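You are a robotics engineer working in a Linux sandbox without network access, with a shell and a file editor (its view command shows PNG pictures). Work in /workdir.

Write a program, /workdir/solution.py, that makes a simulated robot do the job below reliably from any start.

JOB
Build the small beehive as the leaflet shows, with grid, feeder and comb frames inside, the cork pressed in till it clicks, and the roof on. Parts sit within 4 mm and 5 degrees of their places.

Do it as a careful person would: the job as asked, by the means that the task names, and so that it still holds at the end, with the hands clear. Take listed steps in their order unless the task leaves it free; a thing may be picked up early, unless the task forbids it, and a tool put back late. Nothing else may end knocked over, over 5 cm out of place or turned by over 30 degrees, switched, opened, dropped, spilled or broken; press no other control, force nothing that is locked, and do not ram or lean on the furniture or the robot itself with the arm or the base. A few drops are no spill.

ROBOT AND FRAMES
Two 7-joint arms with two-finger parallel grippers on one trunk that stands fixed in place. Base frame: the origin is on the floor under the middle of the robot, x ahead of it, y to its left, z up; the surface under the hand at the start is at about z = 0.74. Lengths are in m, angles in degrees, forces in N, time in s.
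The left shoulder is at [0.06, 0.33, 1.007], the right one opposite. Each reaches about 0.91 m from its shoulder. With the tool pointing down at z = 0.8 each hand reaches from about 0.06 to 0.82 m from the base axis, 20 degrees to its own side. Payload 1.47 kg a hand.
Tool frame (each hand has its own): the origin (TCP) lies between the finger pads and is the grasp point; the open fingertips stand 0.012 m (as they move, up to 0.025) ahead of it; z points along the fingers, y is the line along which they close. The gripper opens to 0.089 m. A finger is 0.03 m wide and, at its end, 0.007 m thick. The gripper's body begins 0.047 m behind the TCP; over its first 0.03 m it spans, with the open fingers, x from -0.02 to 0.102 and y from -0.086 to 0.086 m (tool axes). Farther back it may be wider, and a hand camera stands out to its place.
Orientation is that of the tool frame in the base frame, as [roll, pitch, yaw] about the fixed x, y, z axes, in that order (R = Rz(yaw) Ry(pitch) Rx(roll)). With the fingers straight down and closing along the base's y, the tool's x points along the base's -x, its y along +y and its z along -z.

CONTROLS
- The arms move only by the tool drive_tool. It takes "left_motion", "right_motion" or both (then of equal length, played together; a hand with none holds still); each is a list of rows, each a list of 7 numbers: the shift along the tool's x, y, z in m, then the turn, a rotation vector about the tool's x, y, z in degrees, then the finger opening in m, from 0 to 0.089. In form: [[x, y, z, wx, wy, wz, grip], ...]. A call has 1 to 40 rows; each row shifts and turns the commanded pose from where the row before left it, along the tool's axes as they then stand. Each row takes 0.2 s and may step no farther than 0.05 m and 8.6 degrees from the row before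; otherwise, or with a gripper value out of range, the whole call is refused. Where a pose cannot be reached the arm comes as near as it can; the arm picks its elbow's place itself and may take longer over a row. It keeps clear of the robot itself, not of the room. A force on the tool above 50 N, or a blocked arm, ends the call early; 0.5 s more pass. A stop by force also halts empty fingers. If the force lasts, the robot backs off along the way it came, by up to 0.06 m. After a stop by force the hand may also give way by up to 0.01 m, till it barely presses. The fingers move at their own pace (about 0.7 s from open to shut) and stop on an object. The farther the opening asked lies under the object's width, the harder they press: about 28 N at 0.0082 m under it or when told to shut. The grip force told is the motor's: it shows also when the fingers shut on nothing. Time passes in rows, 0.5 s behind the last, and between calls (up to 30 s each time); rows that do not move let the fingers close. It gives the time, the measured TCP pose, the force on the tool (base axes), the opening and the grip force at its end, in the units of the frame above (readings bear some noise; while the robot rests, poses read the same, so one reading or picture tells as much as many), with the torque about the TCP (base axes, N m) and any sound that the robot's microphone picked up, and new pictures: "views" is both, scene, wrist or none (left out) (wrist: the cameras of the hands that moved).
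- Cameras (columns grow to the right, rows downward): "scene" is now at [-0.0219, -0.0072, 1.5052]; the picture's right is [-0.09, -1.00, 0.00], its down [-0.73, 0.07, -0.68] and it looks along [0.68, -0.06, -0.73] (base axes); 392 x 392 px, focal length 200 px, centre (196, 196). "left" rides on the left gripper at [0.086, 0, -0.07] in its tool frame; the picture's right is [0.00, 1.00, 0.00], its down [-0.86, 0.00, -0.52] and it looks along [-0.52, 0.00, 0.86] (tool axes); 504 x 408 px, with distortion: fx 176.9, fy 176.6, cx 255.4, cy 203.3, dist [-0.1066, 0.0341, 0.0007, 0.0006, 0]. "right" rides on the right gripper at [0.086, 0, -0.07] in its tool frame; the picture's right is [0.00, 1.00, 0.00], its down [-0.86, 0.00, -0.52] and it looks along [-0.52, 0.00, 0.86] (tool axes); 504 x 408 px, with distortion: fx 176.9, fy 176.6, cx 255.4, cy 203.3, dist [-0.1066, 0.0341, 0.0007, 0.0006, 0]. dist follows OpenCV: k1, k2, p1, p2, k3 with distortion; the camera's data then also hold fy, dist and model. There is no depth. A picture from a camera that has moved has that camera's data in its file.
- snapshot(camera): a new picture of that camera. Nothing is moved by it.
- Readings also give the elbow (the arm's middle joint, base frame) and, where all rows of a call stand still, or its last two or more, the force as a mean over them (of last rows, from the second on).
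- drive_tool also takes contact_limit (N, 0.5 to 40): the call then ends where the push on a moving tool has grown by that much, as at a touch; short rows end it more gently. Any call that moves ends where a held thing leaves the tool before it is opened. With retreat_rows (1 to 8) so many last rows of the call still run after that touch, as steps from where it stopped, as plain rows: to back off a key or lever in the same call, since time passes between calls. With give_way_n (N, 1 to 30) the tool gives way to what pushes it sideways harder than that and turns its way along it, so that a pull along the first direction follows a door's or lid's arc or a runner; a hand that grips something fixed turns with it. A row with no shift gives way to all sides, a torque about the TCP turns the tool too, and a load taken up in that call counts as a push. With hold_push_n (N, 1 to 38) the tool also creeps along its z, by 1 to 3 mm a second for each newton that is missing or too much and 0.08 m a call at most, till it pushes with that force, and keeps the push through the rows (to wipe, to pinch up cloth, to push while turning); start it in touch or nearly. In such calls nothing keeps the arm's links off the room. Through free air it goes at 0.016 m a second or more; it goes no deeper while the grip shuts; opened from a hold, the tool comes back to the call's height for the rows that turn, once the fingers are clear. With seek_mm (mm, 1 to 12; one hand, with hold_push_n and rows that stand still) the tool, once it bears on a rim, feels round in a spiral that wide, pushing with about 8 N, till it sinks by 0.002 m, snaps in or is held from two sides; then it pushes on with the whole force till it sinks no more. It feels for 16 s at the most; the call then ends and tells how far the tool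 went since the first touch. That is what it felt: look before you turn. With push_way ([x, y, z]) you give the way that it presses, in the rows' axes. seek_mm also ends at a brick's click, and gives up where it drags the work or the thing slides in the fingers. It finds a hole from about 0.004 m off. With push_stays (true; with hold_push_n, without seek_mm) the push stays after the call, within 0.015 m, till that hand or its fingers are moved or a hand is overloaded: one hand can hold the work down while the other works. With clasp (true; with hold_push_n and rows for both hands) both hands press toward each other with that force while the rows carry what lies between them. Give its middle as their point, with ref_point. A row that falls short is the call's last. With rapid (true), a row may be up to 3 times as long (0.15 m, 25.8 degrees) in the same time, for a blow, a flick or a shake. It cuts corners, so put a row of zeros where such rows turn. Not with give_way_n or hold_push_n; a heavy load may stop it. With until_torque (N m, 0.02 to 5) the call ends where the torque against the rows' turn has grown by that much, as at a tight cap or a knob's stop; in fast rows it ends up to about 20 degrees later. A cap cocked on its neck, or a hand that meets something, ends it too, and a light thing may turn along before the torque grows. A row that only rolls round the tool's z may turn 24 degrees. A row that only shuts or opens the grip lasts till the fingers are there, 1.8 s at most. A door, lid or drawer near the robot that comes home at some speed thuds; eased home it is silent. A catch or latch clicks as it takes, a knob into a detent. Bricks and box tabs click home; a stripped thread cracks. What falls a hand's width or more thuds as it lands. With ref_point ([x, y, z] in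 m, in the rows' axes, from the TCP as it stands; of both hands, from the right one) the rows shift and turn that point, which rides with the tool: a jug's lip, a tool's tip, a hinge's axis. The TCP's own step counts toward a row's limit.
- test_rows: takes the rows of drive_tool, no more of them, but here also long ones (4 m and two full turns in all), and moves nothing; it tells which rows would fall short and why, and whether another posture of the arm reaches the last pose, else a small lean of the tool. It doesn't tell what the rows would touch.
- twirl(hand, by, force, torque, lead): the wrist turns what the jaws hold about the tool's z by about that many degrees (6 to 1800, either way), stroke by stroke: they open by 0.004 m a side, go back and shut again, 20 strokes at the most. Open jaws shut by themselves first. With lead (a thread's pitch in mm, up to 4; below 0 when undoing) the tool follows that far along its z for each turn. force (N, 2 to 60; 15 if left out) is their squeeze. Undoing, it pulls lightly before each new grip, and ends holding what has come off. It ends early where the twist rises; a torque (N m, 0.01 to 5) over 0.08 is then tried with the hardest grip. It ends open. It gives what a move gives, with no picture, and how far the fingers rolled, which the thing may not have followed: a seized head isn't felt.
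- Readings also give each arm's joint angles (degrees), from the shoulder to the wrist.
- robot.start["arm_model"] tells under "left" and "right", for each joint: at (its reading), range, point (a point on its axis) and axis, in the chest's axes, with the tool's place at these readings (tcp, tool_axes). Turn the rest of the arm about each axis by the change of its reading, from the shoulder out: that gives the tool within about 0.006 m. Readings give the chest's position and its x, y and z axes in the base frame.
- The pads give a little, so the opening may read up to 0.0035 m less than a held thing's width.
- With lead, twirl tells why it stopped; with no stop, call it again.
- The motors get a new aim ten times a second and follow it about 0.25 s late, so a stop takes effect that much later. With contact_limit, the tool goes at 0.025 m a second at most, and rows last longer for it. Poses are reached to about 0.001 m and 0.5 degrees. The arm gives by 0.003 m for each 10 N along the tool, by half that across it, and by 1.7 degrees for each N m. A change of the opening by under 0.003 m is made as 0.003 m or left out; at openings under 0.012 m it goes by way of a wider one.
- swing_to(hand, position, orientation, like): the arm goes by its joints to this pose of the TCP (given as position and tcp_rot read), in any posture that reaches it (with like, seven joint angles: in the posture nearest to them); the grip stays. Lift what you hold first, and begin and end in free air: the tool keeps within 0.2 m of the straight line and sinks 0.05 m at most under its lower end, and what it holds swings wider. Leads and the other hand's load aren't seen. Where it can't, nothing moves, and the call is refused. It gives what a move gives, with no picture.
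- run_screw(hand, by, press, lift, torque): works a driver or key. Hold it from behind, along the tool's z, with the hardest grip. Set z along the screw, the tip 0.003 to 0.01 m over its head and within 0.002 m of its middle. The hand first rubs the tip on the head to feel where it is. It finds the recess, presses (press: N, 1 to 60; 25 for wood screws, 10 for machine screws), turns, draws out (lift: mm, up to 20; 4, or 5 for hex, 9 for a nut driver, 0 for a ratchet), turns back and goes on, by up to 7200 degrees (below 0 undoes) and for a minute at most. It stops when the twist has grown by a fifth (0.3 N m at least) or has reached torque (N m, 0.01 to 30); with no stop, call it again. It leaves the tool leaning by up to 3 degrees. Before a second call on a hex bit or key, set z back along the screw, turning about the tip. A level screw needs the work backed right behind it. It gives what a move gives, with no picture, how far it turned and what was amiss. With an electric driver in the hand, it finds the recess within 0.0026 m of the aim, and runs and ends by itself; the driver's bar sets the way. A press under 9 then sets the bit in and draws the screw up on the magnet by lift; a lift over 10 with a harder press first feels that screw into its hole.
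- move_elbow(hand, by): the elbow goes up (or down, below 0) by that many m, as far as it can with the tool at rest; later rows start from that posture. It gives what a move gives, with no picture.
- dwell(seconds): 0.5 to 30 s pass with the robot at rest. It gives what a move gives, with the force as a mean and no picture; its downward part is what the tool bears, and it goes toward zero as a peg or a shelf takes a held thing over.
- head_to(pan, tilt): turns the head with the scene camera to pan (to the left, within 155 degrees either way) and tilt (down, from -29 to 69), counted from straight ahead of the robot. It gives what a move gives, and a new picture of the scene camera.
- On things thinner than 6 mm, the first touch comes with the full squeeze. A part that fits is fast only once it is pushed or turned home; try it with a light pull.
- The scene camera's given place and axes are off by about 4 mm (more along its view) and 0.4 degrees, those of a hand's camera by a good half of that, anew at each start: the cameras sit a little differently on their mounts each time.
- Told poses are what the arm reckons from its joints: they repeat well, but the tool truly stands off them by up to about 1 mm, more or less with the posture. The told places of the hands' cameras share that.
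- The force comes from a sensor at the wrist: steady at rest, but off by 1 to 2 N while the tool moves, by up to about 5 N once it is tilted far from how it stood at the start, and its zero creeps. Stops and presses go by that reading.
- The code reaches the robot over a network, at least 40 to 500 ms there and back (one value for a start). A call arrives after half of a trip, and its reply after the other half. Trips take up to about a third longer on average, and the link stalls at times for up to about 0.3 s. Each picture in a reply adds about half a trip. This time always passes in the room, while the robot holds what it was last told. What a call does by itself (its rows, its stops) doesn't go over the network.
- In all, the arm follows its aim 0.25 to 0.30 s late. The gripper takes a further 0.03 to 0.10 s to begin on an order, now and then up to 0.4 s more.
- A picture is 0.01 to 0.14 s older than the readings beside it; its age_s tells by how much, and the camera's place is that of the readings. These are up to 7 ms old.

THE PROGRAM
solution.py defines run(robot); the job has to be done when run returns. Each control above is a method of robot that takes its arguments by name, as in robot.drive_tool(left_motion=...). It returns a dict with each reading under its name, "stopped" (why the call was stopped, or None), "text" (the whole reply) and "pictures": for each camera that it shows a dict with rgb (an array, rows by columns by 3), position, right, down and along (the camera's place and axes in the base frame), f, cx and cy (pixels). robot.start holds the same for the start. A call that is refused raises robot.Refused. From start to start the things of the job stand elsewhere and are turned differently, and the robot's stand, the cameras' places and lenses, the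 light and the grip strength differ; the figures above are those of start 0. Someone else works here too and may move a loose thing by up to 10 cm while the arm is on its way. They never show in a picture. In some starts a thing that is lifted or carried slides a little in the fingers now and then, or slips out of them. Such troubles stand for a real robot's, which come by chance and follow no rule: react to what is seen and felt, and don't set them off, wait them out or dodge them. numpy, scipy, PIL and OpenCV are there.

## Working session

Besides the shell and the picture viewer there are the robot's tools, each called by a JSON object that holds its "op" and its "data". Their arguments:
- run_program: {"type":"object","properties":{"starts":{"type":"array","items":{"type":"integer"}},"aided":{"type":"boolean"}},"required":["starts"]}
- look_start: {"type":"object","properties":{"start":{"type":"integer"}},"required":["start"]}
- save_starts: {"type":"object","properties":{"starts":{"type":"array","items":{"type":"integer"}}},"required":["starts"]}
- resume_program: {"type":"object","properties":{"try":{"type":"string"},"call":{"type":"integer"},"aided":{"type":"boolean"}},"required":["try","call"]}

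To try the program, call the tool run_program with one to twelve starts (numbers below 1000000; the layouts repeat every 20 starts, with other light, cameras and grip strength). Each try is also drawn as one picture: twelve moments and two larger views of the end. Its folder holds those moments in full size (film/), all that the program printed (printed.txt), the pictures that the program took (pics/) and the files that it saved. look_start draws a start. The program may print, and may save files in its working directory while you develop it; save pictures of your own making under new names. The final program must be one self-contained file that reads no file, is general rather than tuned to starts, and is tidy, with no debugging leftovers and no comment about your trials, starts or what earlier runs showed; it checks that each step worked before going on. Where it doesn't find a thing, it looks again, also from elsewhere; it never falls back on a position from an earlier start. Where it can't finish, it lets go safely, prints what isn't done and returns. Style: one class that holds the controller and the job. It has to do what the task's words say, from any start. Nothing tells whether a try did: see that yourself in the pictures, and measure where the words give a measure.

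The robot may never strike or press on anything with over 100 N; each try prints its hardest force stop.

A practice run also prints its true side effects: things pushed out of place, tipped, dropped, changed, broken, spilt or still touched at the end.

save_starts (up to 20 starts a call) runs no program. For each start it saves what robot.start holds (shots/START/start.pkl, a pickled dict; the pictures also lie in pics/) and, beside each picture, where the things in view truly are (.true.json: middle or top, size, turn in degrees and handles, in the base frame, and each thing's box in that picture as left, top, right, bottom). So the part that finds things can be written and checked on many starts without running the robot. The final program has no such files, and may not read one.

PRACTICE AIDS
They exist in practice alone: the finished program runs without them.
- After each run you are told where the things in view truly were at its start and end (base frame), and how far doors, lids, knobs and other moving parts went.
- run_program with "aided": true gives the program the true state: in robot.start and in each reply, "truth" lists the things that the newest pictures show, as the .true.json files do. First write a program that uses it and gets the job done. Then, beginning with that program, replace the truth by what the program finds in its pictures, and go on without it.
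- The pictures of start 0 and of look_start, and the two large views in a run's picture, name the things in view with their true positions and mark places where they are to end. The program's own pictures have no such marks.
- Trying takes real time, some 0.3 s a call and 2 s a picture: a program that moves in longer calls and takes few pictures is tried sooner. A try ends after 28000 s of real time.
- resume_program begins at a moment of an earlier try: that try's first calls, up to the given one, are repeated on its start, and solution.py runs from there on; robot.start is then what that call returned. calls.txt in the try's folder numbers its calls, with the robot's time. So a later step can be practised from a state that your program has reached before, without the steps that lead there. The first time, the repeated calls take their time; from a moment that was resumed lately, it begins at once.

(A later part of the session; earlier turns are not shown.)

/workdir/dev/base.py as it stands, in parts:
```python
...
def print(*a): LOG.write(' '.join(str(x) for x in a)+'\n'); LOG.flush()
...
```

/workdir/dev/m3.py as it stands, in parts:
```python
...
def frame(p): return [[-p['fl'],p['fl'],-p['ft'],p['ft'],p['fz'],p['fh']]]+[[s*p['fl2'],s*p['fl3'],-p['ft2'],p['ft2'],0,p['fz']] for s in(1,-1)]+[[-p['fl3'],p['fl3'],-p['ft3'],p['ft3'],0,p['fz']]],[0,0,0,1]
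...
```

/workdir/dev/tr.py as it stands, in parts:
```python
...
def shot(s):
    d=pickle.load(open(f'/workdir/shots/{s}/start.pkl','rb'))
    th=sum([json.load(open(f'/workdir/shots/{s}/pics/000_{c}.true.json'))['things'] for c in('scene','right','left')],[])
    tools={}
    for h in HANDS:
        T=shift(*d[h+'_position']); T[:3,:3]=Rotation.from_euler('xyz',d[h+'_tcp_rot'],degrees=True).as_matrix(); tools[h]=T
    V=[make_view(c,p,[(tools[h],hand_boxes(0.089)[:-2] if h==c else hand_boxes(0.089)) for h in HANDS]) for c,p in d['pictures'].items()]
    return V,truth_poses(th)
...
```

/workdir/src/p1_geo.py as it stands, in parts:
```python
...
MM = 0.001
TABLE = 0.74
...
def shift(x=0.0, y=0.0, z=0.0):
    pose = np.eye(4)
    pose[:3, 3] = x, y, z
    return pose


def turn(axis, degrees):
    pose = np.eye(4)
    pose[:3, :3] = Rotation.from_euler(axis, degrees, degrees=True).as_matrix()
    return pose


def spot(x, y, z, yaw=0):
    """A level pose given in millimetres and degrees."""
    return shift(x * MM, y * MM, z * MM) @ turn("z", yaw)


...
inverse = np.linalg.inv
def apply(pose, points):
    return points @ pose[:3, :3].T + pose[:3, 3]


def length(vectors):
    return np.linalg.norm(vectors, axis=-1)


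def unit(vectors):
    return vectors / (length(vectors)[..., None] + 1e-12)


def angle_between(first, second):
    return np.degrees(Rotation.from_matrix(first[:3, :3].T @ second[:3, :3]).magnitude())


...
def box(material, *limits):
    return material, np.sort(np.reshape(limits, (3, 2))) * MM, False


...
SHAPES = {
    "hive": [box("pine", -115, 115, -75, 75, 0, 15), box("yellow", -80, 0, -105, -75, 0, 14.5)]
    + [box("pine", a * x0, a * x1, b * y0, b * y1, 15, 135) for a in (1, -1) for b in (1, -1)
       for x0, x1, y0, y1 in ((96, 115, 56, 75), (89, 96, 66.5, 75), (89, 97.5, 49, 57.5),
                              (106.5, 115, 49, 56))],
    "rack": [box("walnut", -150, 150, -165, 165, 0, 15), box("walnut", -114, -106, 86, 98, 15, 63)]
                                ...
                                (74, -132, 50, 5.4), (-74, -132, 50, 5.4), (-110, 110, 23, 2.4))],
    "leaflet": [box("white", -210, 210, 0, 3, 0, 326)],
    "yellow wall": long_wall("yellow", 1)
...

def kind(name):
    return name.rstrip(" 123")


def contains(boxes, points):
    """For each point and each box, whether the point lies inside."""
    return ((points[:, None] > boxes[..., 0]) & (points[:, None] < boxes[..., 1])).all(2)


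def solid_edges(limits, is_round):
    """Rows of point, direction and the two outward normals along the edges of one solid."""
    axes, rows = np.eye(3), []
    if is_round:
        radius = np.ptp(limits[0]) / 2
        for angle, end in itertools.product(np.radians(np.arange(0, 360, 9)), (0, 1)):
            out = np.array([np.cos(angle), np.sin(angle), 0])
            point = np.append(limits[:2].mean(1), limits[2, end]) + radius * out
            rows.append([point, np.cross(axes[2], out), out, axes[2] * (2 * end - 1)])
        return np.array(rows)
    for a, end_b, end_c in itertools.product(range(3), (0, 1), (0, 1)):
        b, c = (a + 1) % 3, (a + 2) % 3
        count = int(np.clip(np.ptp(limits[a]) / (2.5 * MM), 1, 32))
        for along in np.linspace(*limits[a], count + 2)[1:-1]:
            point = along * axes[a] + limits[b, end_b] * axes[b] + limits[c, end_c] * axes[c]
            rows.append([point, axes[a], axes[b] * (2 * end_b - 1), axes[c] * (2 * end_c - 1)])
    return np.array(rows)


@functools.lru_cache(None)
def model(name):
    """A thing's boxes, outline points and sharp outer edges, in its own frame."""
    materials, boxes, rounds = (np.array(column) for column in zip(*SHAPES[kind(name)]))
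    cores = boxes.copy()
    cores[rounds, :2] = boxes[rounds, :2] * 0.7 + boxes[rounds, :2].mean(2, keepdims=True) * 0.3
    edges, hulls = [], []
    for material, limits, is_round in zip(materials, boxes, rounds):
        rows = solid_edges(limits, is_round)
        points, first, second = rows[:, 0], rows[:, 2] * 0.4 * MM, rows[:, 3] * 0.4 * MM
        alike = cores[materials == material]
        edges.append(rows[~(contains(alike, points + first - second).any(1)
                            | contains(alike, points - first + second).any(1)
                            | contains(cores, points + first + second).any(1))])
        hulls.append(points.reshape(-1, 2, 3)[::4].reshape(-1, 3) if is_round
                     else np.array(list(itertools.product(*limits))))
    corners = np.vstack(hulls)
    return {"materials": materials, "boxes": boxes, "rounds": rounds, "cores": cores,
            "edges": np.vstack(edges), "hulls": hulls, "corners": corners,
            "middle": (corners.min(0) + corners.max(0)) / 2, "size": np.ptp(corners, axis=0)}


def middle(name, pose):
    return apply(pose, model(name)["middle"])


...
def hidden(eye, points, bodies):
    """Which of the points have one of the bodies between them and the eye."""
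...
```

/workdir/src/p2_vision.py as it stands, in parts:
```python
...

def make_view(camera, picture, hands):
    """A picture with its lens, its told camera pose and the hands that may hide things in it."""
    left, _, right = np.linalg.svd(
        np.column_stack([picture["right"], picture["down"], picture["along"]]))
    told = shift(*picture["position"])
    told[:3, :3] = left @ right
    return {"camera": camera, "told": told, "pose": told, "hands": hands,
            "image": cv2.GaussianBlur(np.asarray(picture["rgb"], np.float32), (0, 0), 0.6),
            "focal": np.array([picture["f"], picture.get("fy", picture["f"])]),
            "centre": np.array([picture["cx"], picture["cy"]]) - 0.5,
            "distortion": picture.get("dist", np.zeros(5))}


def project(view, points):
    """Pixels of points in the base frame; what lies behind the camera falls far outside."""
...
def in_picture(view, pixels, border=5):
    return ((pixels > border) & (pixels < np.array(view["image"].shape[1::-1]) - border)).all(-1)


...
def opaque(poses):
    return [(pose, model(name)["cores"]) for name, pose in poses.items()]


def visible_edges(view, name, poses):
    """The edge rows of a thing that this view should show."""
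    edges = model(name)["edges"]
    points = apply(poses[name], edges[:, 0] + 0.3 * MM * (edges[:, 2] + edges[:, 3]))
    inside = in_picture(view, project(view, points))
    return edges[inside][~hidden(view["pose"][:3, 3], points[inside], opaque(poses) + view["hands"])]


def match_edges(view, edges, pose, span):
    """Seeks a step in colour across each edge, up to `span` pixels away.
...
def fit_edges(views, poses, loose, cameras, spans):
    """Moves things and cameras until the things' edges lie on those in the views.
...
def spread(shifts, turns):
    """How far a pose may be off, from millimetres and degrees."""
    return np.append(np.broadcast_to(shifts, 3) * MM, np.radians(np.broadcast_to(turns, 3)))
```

View /workdir/view/a.png

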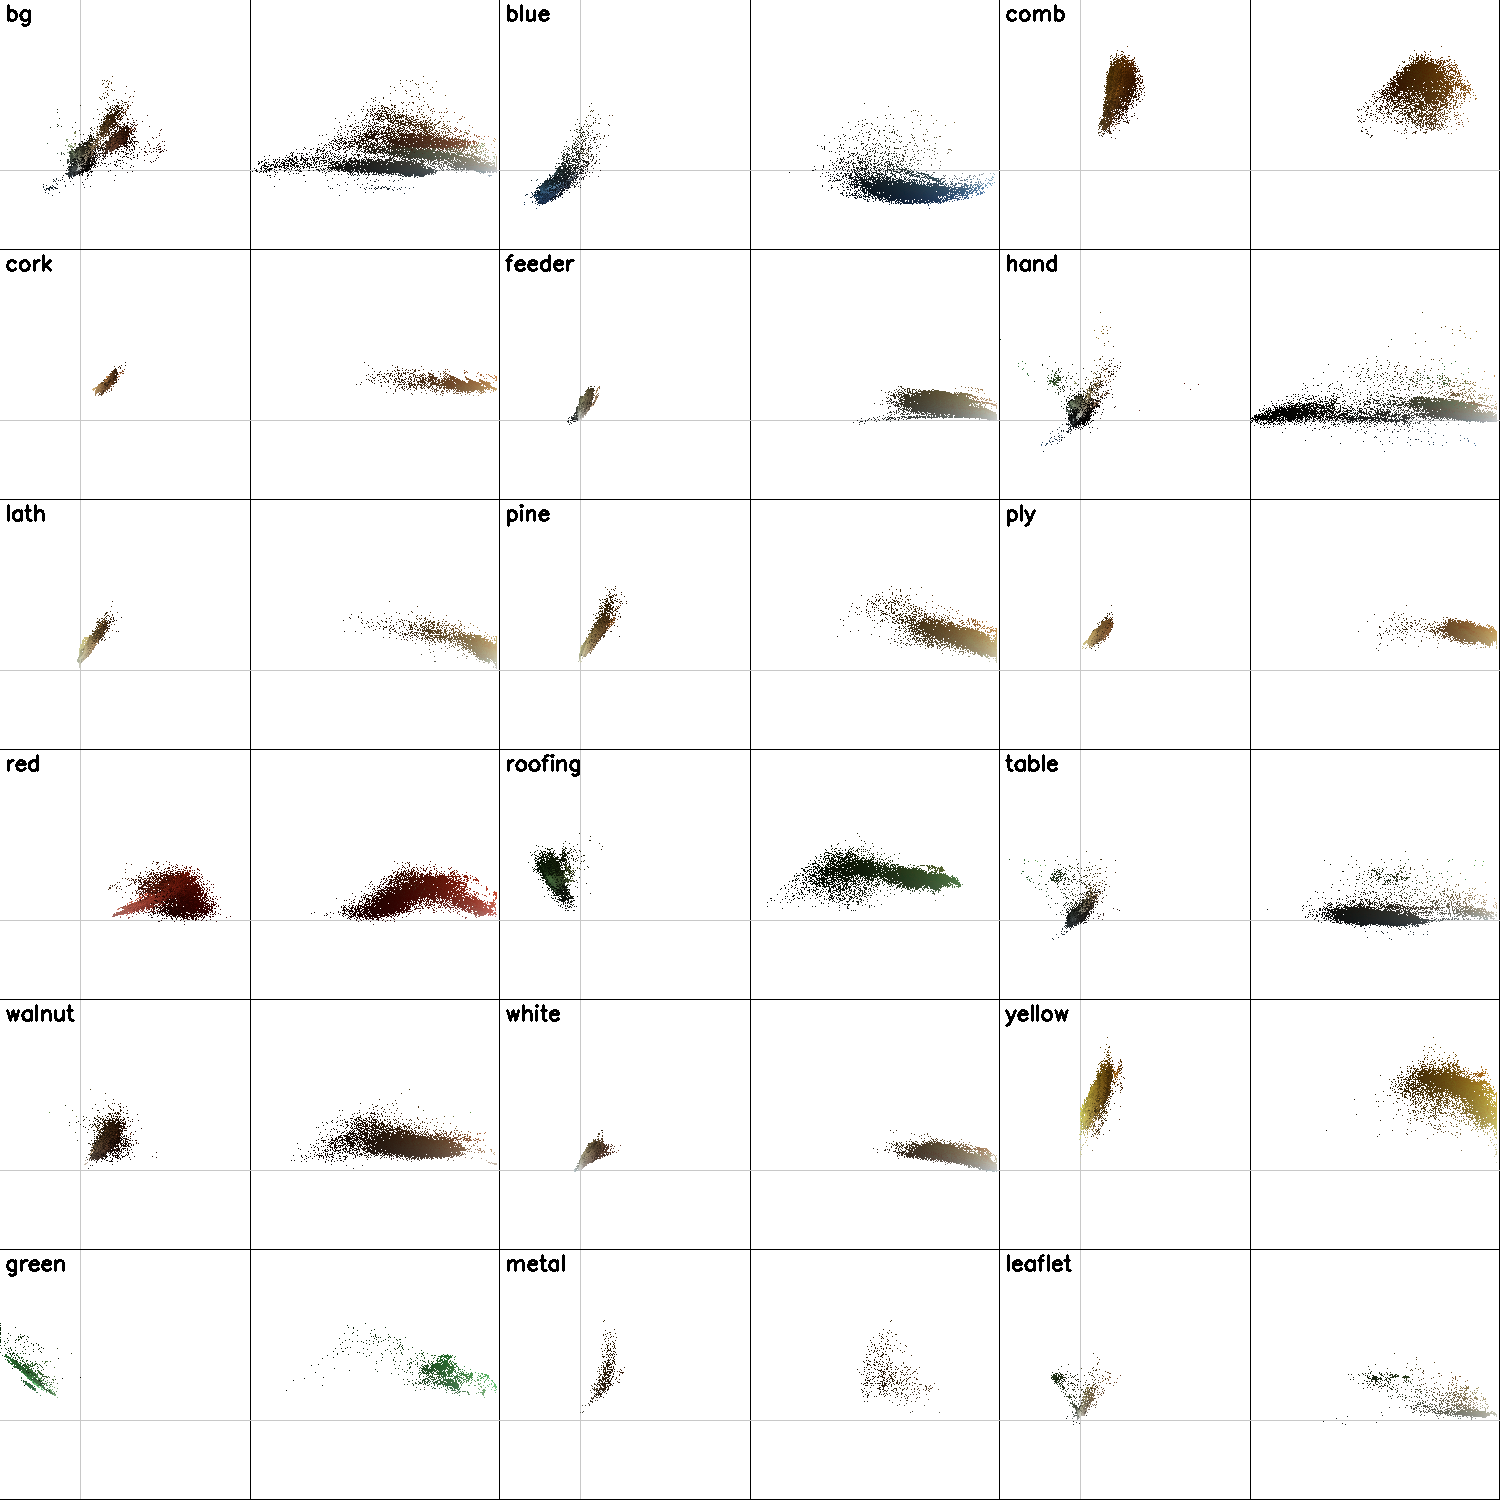

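```bash
cd /workdir && python3 - <<'E'
s=open('src/p1_geo.py').read()
s=s.replace('''

def kind(name):
    return name.rstrip(" 123")

''','''
# Where the panels stand on the rack, and where each part belongs on the hive floor, step by step.
SLOTS = {"yellow wall": (40, 70), "blue wall": (40, 135), "white wall 1": (74, 0),
         "white wall 2": (-74, 0), "grid": (-74, -66), "frame 1": (74, -66),
         "frame 2": (74, -132), "frame 3": (-74, -132)}
PLACES = {"yellow wall": spot(0, -62, 15), "blue wall": spot(0, 62, 15),
          "white wall 1": spot(102, 0, 15, 90), "white wall 2": spot(-102, 0, 15, 90),
          "grid": spot(36.5, 0, 15, 90), "feeder": spot(69.5, 0, 15),
          "frame 1": spot(4, 0, 21, 90), "frame 2": spot(-32, 0, 21, 90),
          "frame 3": spot(-68, 0, 21, 90), "gate": spot(-40, -68.5, 15),
          "cover": spot(0, 0, 105), "cork": spot(70, 0, 105), "roof": spot(0, 0, 95)}


def kind(name):
    return name.rstrip(" 123")


# The full rack is found by the upper parts of its panels.
SHAPES["panels"] = [(material, np.array([limits[0] + x * MM, limits[1] + y * MM, [0.06, 0.102]]),
                     False)
                    for name, (x, y) in SLOTS.items()
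                    for material, limits, _ in SHAPES[kind(name)][:1] if material != "lath"]

''')
s=s.replace('''@functools.lru_cache(None)
def model(name):
    """A thing's boxes, outline points and sharp outer edges, in its own frame."""''','''def skin(boxes, count=256):
    """Points spread evenly over the outer faces: their places, normals, boxes and area each."""
    sizes = np.ptp(boxes, axis=2)
    areas = np.repeat(sizes.prod(1)[:, None] / sizes, 2).cumsum()
    draws = np.arange(1, count + 1)[:, None] * np.array([0.8567, 0.7339, 0.6287, 0.5386]) % 1
    owner, axis, end = np.unravel_index(np.searchsorted(areas, draws[:, 0] * areas[-1]),
                                        boxes.shape)
    points = boxes[owner, :, 0] + draws[:, 1:] * sizes[owner]
    points[np.arange(count), axis] = boxes[owner, axis, end]
    normals = np.eye(3)[axis] * (2 * end - 1)[:, None]
    outer = ~contains(boxes, points + 0.05 * MM * normals).any(1)
    return points[outer], normals[outer], owner[outer], areas[-1] / count


@functools.lru_cache(None)
def model(name):
    """A thing's boxes, skin and sharp outer edges, in its own frame."""''')
s=s.replace('''    cores[rounds, :2] = boxes[rounds, :2] * 0.7 + boxes[rounds, :2].mean(2, keepdims=True) * 0.3
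    edges, hulls = [], []
''','''    cores[rounds, :2] = boxes[rounds, :2] * 0.7 + boxes[rounds, :2].mean(2, keepdims=True) * 0.3
    edges = []
''')
s=s.replace('''        hulls.append(points.reshape(-1, 2, 3)[::4].reshape(-1, 3) if is_round
                     else np.array(list(itertools.product(*limits))))
    corners = np.vstack(hulls)
''','''    points = corners(boxes).reshape(-1, 3)
''')
s=s.replace('''            "edges": np.vstack(edges), "hulls": hulls, "corners": corners,
            "middle": (corners.min(0) + corners.max(0)) / 2, "size": np.ptp(corners, axis=0)}''','''            "edges": np.vstack(edges), "skin": skin((boxes + cores) / 2), "corners": points,
            "middle": (points.min(0) + points.max(0)) / 2, "size": np.ptp(points, axis=0)}''')
s=s.replace('''def solid_edges(''','''def corners(boxes):
    return boxes[:, np.arange(3), list(itertools.product((0, 1), repeat=3))]


def solid_edges(''')
s=s.replace('''    "leaflet": [box("white", -210, 210, 0, 3, 0, 326)],''','''    "leaflet": [box("white", -210, 210, 0, 3, 0, 320)],''')
open('src/p1_geo.py','w').write(s)
s=open('src/p2_vision.py').read()
s=s.replace('''def make_view(''','''# Typical values and spreads of log(red / green), log(green / blue) and log(brightest channel).
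COLOURS = {
    "blue": ((-0.38, -0.26, 4.6), (0.13, 0.13, 0.5)),
    "comb": ((0.42, 1.0, 4.8), (0.12, 0.25, 0.35)),
    "cork": ((0.32, 0.45, 4.95), (0.07, 0.09, 0.35)),
    "green": ((-0.65, 0.6, 4.8), (0.2, 0.2, 0.5)),
    "lath": ((0.1, 0.3, 5.35), (0.08, 0.12, 0.3)),
    "metal": ((0.2, 0.35, 4.3), (0.15, 0.25, 0.5)),
    "pine": ((0.15, 0.4, 5.2), (0.08, 0.13, 0.35)),
    "ply": ((0.25, 0.47, 5.25), (0.08, 0.08, 0.25)),
    "red": ((1.1, 0.29, 4.7), (0.3, 0.2, 0.55)),
    "roofing": ((-0.32, 0.53, 4.3), (0.09, 0.12, 0.5)),
    "walnut": ((0.3, 0.31, 4.4), (0.07, 0.09, 0.42)),
    "white": ((0.05, 0.13, 5.15), (0.08, 0.11, 0.33)),
    "yellow": ((0.2, 0.95, 5.2), (0.11, 0.22, 0.35)),
    "table": ((-0.04, 0.03, 4.05), (0.07, 0.07, 0.4)),
    "fingers": ((0.0, 0.08, 3.0), (0.1, 0.1, 0.4)),
    "plaster": ((-0.04, 0.2, 4.6), (0.05, 0.06, 0.35)),
    "tiles": ((0.52, 0.36, 4.4), (0.08, 0.08, 0.5)),
}


def make_view(''')
s=s.replace('''    inside = in_picture(view, project(view, points))
    return edges[inside][~hidden(view["pose"][:3, 3], points[inside], opaque(poses) + view["hands"])]
''','''    towards = apply(inverse(poses[name]), view["pose"][:3, 3]) - edges[:, :1]
    facing = ((towards * edges[:, 2:]).sum(2) > 0).any(1)
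    return edges[facing][visible(view, points[facing], poses)]
''')
s=s.replace('''def visible_edges(''','''def visible(view, points, poses):
    shown = in_picture(view, project(view, points))
    shown[shown] = ~hidden(view["pose"][:3, 3], points[shown], opaque(poses) + view["hands"])
    return shown


def visible_edges(''')
s+='''def likeness(view):
    """For each material and pixel, from -1 to 1, how well the colour suits the material."""
    if "likeness" not in view:
        logs = np.log(np.maximum(view["image"], 0) + 12)
        features = [logs[..., 0] - logs[..., 1], logs[..., 1] - logs[..., 2], logs.max(2)]
        misfit = np.array([sum(((feature - mean) / width) ** 2 / 2 + float(np.log(width / 0.15))
                               for feature, mean, width in zip(features, *colour))
                           for colour in COLOURS.values()])
        view["likeness"] = np.clip(1.5 - (misfit - np.minimum(misfit.min(0), 6)) / 1.5,
                                   -1, 1).astype(np.float16)
    return view["likeness"]


def layers(materials):
    return np.array([list(COLOURS).index(material) for material in materials])


def outline(view, pose, boxes):
    """The pixels that a body covers."""
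    mask = np.zeros(view["image"].shape[:2], np.uint8)
    points = corners(boxes)
    points = ((points[:, :, None] + points[:, None]) / 2).reshape(len(boxes), -1, 3)
    for pixels in np.clip(project(view, apply(pose, points)), -9000, 9000):
        if in_picture(view, pixels, -40).any():
            cv2.fillConvexPoly(mask, cv2.convexHull(np.round(pixels).astype(np.int32)), 1)
    return cv2.dilate(mask, np.ones((3, 3))) > 0


def evidence(view, known):
    """The likeness, less what the hands hide and what the known things explain."""
    like = likeness(view)
    explained = np.zeros(like.shape[1:], bool)
    for name, pose in known.items():
        layer = layers(model(name)["materials"])
        for index in set(layer):
            explained |= outline(view, pose, model(name)["boxes"][layer == index]) & (
                (like[index] > -0.5) | (name == "leaflet"))
    gain = np.where(explained, np.minimum(like, 0) / 4, like)
    for body in view["hands"]:
        gain[:, outline(view, *body)] = 0
    gain[:, [0, -1]] = gain[:, :, [0, -1]] = 0
    return gain


def colour_scores(views, gains, name, poses, count=None):
    """For each pose, the area (m^2) over which the thing would show in its own colours."""
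    points, normals, owner, area = model(name)["skin"]
    layer = layers(model(name)["materials"])[owner[:count]]
    turned = poses[:, :3, :3].transpose(0, 2, 1)
    points, normals = points[:count] @ turned + poses[:, None, :3, 3], normals[:count] @ turned
    scores = np.zeros(len(poses))
    for view, gain in zip(views, gains):
        facing = np.maximum((unit(view["pose"][:3, 3] - points) * normals).sum(2), 0)
        pixels = np.clip(project(view, points) + 0.5, 0, np.array(gain.shape[:0:-1]) - 1).astype(int)
        scores += (facing * gain[layer, pixels[..., 1], pixels[..., 0]]).sum(1)
    return scores * area


def agreement(views, name, poses):
    """From 0 to 1, how well the views bear out a thing's pose; None if they hardly show it."""
    found = expected = 0.0
    colours = []
    points, normals, owner, _ = model(name)["skin"]
    points = apply(poses[name], points + 0.3 * MM * normals)
    layer = layers(model(name)["materials"])[owner]
    for view in views:
        edges = visible_edges(view, name, poses)
        if len(edges):
            _, _, miss, weight = match_edges(view, edges, poses[name], 2)
            found += ((np.abs(miss) < 1.2) & (weight > 0.1)).sum()
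            expected += len(edges)
        facing = (unit(view["pose"][:3, 3] - points) * (normals @ poses[name][:3, :3].T)).sum(1)
        shown = (facing > 0.2) & visible(view, points, poses)
        columns, rows = np.round(project(view, points[shown])).astype(int).T
        colours.extend(likeness(view)[layer[shown], rows, columns] > -0.9)
    if expected < 15 or len(colours) < 3:
        return None
    return found / expected * min(1.0, np.mean(colours) / 0.7)


def scatter(name, poses, count, shifts, degrees, upright, random):
    """`count` poses about each of the given ones, the first unchanged, none under the table."""
    steps = random.normal(size=(len(poses), count, 6)) * np.repeat([shifts, np.radians(degrees)], 3)
    steps[:, 0] = 0
    steps = steps.reshape(-1, 6) * ([1, 1, 0, 0, 0, 1] if upright else 1)
    poses, centre = np.repeat(poses, count, axis=0), model(name)["middle"]
    middles = poses[:, :3, :3] @ centre + poses[:, :3, 3] + steps[:, :3]
    poses[:, :3, :3] = Rotation.from_rotvec(steps[:, 3:]).as_matrix() @ poses[:, :3, :3]
    poses[:, :3, 3] = middles - poses[:, :3, :3] @ centre
    if not upright:
        lowest = (poses[:, 2, :3] @ model(name)["corners"].T).min(1)
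        poses[:, 2, 3] = np.maximum(poses[:, 2, 3], TABLE - lowest)
    return poses


def likely_spots(views, gains, name, stance, upright, random):
    """The few places on the table with most of a thing's colours."""
    size = np.sort(model(name)["size"])[1]
    step = max(size / 4, 0.008)
    places = np.stack(np.meshgrid(np.arange(0.16, 1.05, step), np.arange(-0.75, 0.75, step),
                                  [0] if upright else [0, 0.05, 0.1]), axis=-1).reshape(-1, 3)
    poses = np.tile(stance, (len(places), 1, 1))
    poses[:, :3, 3] = places + [0, 0, TABLE]
    tries = int(np.clip(size / 0.015, 2, 16))
    poses = scatter(name, poses, tries, step / 3, 180, upright, random)
    scores = np.concatenate([colour_scores(views, gains, name, chunk, 32)
                             for chunk in np.array_split(poses, len(poses) // 4000 + 1)])
    for _ in range(4):
        best = poses[scores.argmax()]
        if scores.max() <= 0:
            return
        yield best
        scores[length(poses[:, :2, 3] - best[:2, 3]) < size] = 0


def search(views, name, known, upright, near=None):
    """Finds a thing on the table, or about the pose `near`.  Gives its agreement and pose."""
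    random = np.random.default_rng(len(views))
    known = {other: pose for other, pose in known.items() if other != name}
    gains = [evidence(view, known) for view in views]
    size = np.sort(model(name)["size"])[1]
    stance = turn("x", -35) if name == "leaflet" else np.eye(4)
    freedom = spread((5, 5, 0), (0, 0, 5)) if upright else spread(5, 10)
    centre = shift(*model(name)["skin"][0].mean(0))
    flips = [np.eye(4)] + [centre @ turn(axis, 180) @ inverse(centre)
                           for axis in ("" if name == "leaflet" else "z" if upright else "xyz")]

    def climb(poses, count, scales):
        for scale in scales:
            tried = scatter(name, poses, count, scale * size / 5, scale * 20, upright, random)
            scores = colour_scores(views, gains, name, tried, 96 if scale > 0.4 else None)
            scores = scores.reshape(-1, count)
            poses = tried.reshape(-1, count, 4, 4)[np.arange(len(scores)), scores.argmax(1)]
        return poses[np.argsort(-scores.max(1))]

    results = []
    for start in likely_spots(views, gains, name, stance, upright, random) if near is None else [near]:
        poses = scatter(name, start[None], 300 if upright else 1500, size / 4, 180, upright, random)
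        poses = poses[np.argsort(-colour_scores(views, gains, name, poses, 96))]
        poses = climb(poses[:6 if upright else 16], 24, (1, 1, 0.7, 0.5, 0.3))
        poses = climb(np.array([poses[0] @ flip for flip in flips] + list(poses[1:len(flips)])),
                      24, (0.4, 0.3, 0.2, 0.15, 0.1, 0.05))
        fits = []
        for pose in poses:
            fitted, _ = fit_edges(views, {**known, name: pose},
                                  [([name], shift(*middle(name, pose)), freedom)], {}, (5, 3, 2))
            score = agreement(views, name, fitted) or 0.0
            area = colour_scores(views, gains, name, fitted[name][None])[0]
            fits.append((score * area, score, fitted[name]))
        results.append(max(fits, key=lambda fit: fit[0]))
        if results[-1][0] > 0 and results[-1][1] > 0.75:
            break
    return max(results + [(0.0, 0.0, None)], key=lambda fit: fit[0])[1:]


'''
open('src/p2_vision.py','w').write(s)
E
cd dev && cat > t1.py <<'E'
from tr import *
for s in map(int,sys.argv[1:]):
    V,T=shot(s); K={}; line=f'{s}: '; t0=time.time()
    if 'rack' not in T: T['rack']=T['grid']@inverse(spot(-74,-66,15))
    T['panels']=T['rack']
    for n in ('panels','hive','leaflet','roof','cover','feeder','cork','gate'):
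        sc,P=search(V,n,K,n!='gate')
        if P is None: line+=f'{n} NONE | '; continue
        if n=='panels':
            K['rack']=P; K.update({k:P@spot(*v,15) for k,v in SLOTS.items()})
        else: K[n]=P
        if n=='hive':
            K,C=fit_edges(V,K,[(['rack',*SLOTS],K['rack'],spread((10,10,0),(0,0,5))),(['hive'],P,spread((10,10,0),(0,0,5)))],{c:spread(3,0.4) for c in('left','right','scene')},(6,4,3,2,2))
            for v in V: v['pose']=v['pose']@C[v['camera']]
        line+=f'{n[:4]} {sc:.2f}'+(f' {length(middle(n,P)-middle(n,T[n]))*1000:.0f}/{angle_between(P,T[n]):.0f}' if n in T else '')+' | '
    print(line,round(time.time()-t0),flush=True)
E
export OMP_NUM_THREADS=1 OPENBLAS_NUM_THREADS=1; (python3 t1.py 0 1 2 3 4 5 6 7 8 9 & python3 t1.py 10 11 12 13 14 15 16 17 18 19; wait) 2>&1 | sort -n
```

```text
0: pane 0.09 526/129 | hive 0.76 3/0 | leaf 0.34 | roof 0.66 3/0 | cove 0.87 2/0 | feed 0.87 2/0 | cork 0.51 354/14 | gate 0.58 50/157 |  6
1: pane 0.72 3/1 | hive 0.84 2/1 | leaf 0.72 | roof 0.68 3/180 | cove 0.96 1/0 | feed 0.78 2/2 | cork 0.40 688/146 | gate 0.91 |  6
2: pane 0.67 2/1 | hive 0.75 4/1 | leaf 0.32 | roof 0.74 3/1 | cove 0.84 5/1 | feed 0.86 2/1 | cork 0.26 920/80 | gate 0.91 4/1 |  5
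3: pane 0.84 1/0 | hive 0.66 3/2 | leaf 0.58 | roof 0.71 2/179 | cove 0.96 1/0 | feed 0.43 1034/155 | cork 0.78 1/56 | gate 0.98 |  5
4: pane 0.70 2/1 | hive 0.71 1/0 | leaf 0.47 | roof 0.64 3/179 | cove 0.94 0/0 | feed 0.93 3/179 | cork 0.73 153/118 | gate NONE |  5
5: pane 0.08 535/120 | hive 0.78 4/0 | leaf 0.44 | roof 0.72 3/180 | cove 0.90 2/0 | feed 0.82 4/0 | cork 0.54 614/27 | gate 0.92 |  5
6: pane 0.11 692/58 | hive 0.78 3/0 | leaf 0.29 165/31 | roof 0.64 5/179 | cove 0.89 4/0 | feed 0.87 3/180 | cork 0.87 3/103 | gate 0.86 6/2 |  5
7: pane 0.65 5/2 | hive 0.85 1/0 | leaf 0.68 | roof 0.65 5/0 | cove 0.97 4/0 | feed 0.38 612/16 | cork 0.28 1010/145 | gate 0.89 1/4 |  6
8: pane 0.79 2/0 | hive 0.88 2/0 | leaf 0.49 | roof 0.77 4/1 | cove 0.93 2/0 | feed 0.85 3/177 | cork 0.78 1/178 | gate 0.87 14/2 |  6
9: pane 0.27 728/12 | hive 0.83 2/0 | leaf 0.72 | roof 0.71 2/0 | cove 0.90 1/0 | feed 0.91 3/179 | cork 0.55 415/88 | gate NONE |  5
10: pane 0.72 1/0 | hive 0.75 2/0 | leaf 0.76 | roof 0.60 2/0 | cove 0.92 0/0 | feed 0.85 2/179 | cork 0.76 1/27 | gate 0.93 1/2 |  5
11: pane 0.80 1/0 | hive 0.87 2/1 | leaf 0.60 | roof 0.74 6/1 | cove 0.91 4/0 | feed 0.91 4/1 | cork 0.39 637/121 | gate 0.50 |  5
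12: pane 0.72 1/1 | hive 0.74 1/0 | leaf 0.40 | roof 0.69 4/180 | cove 0.85 2/0 | feed 0.85 3/0 | cork 0.70 1/19 | gate 0.58 23/173 |  6
13: pane 0.75 3/0 | hive 0.87 3/0 | leaf 0.44 | roof 0.81 4/0 | cove 0.98 3/0 | feed 0.35 1058/6 | cork 0.44 1025/60 | gate 0.96 |  5
14: pane 0.34 610/2 | hive 0.75 2/1 | leaf 0.35 | roof 0.57 2/0 | cove 0.83 3/0 | feed 0.69 4/178 | cork 0.49 156/124 | gate 0.74 20/175 |  7
15: pane 0.74 3/0 | hive 0.87 4/0 | leaf 0.34 | roof 0.66 2/0 | cove 0.96 1/0 | feed 0.87 3/180 | cork 0.80 2/149 | gate 0.93 3/2 |  5
16: pane 0.20 873/22 | hive 0.78 32/180 | leaf 0.58 26/1 | roof 0.64 3/0 | cove 0.84 3/0 | feed 0.83 0/180 | cork 0.76 1/55 | gate 0.93 17/16 |  5
17: pane 0.33 636/101 | hive 0.88 2/0 | leaf 0.77 | roof 0.79 3/0 | cove 0.91 3/0 | feed 0.26 965/2 | cork 0.54 427/87 | gate 0.91 1/6 |  5
18: pane 0.79 4/0 | hive 0.86 4/0 | leaf 0.34 | roof 0.66 4/0 | cove 0.88 2/0 | feed 0.87 2/0 | cork 0.74 1/17 | gate 0.66 18/97 |  7
19: pane 0.74 3/0 | hive 0.77 4/0 | leaf 0.39 111/5 | roof 0.67 6/1 | cove 0.88 7/1 | feed 0.79 6/1 | cork 0.25 601/173 | gate 0.14 |  6
```

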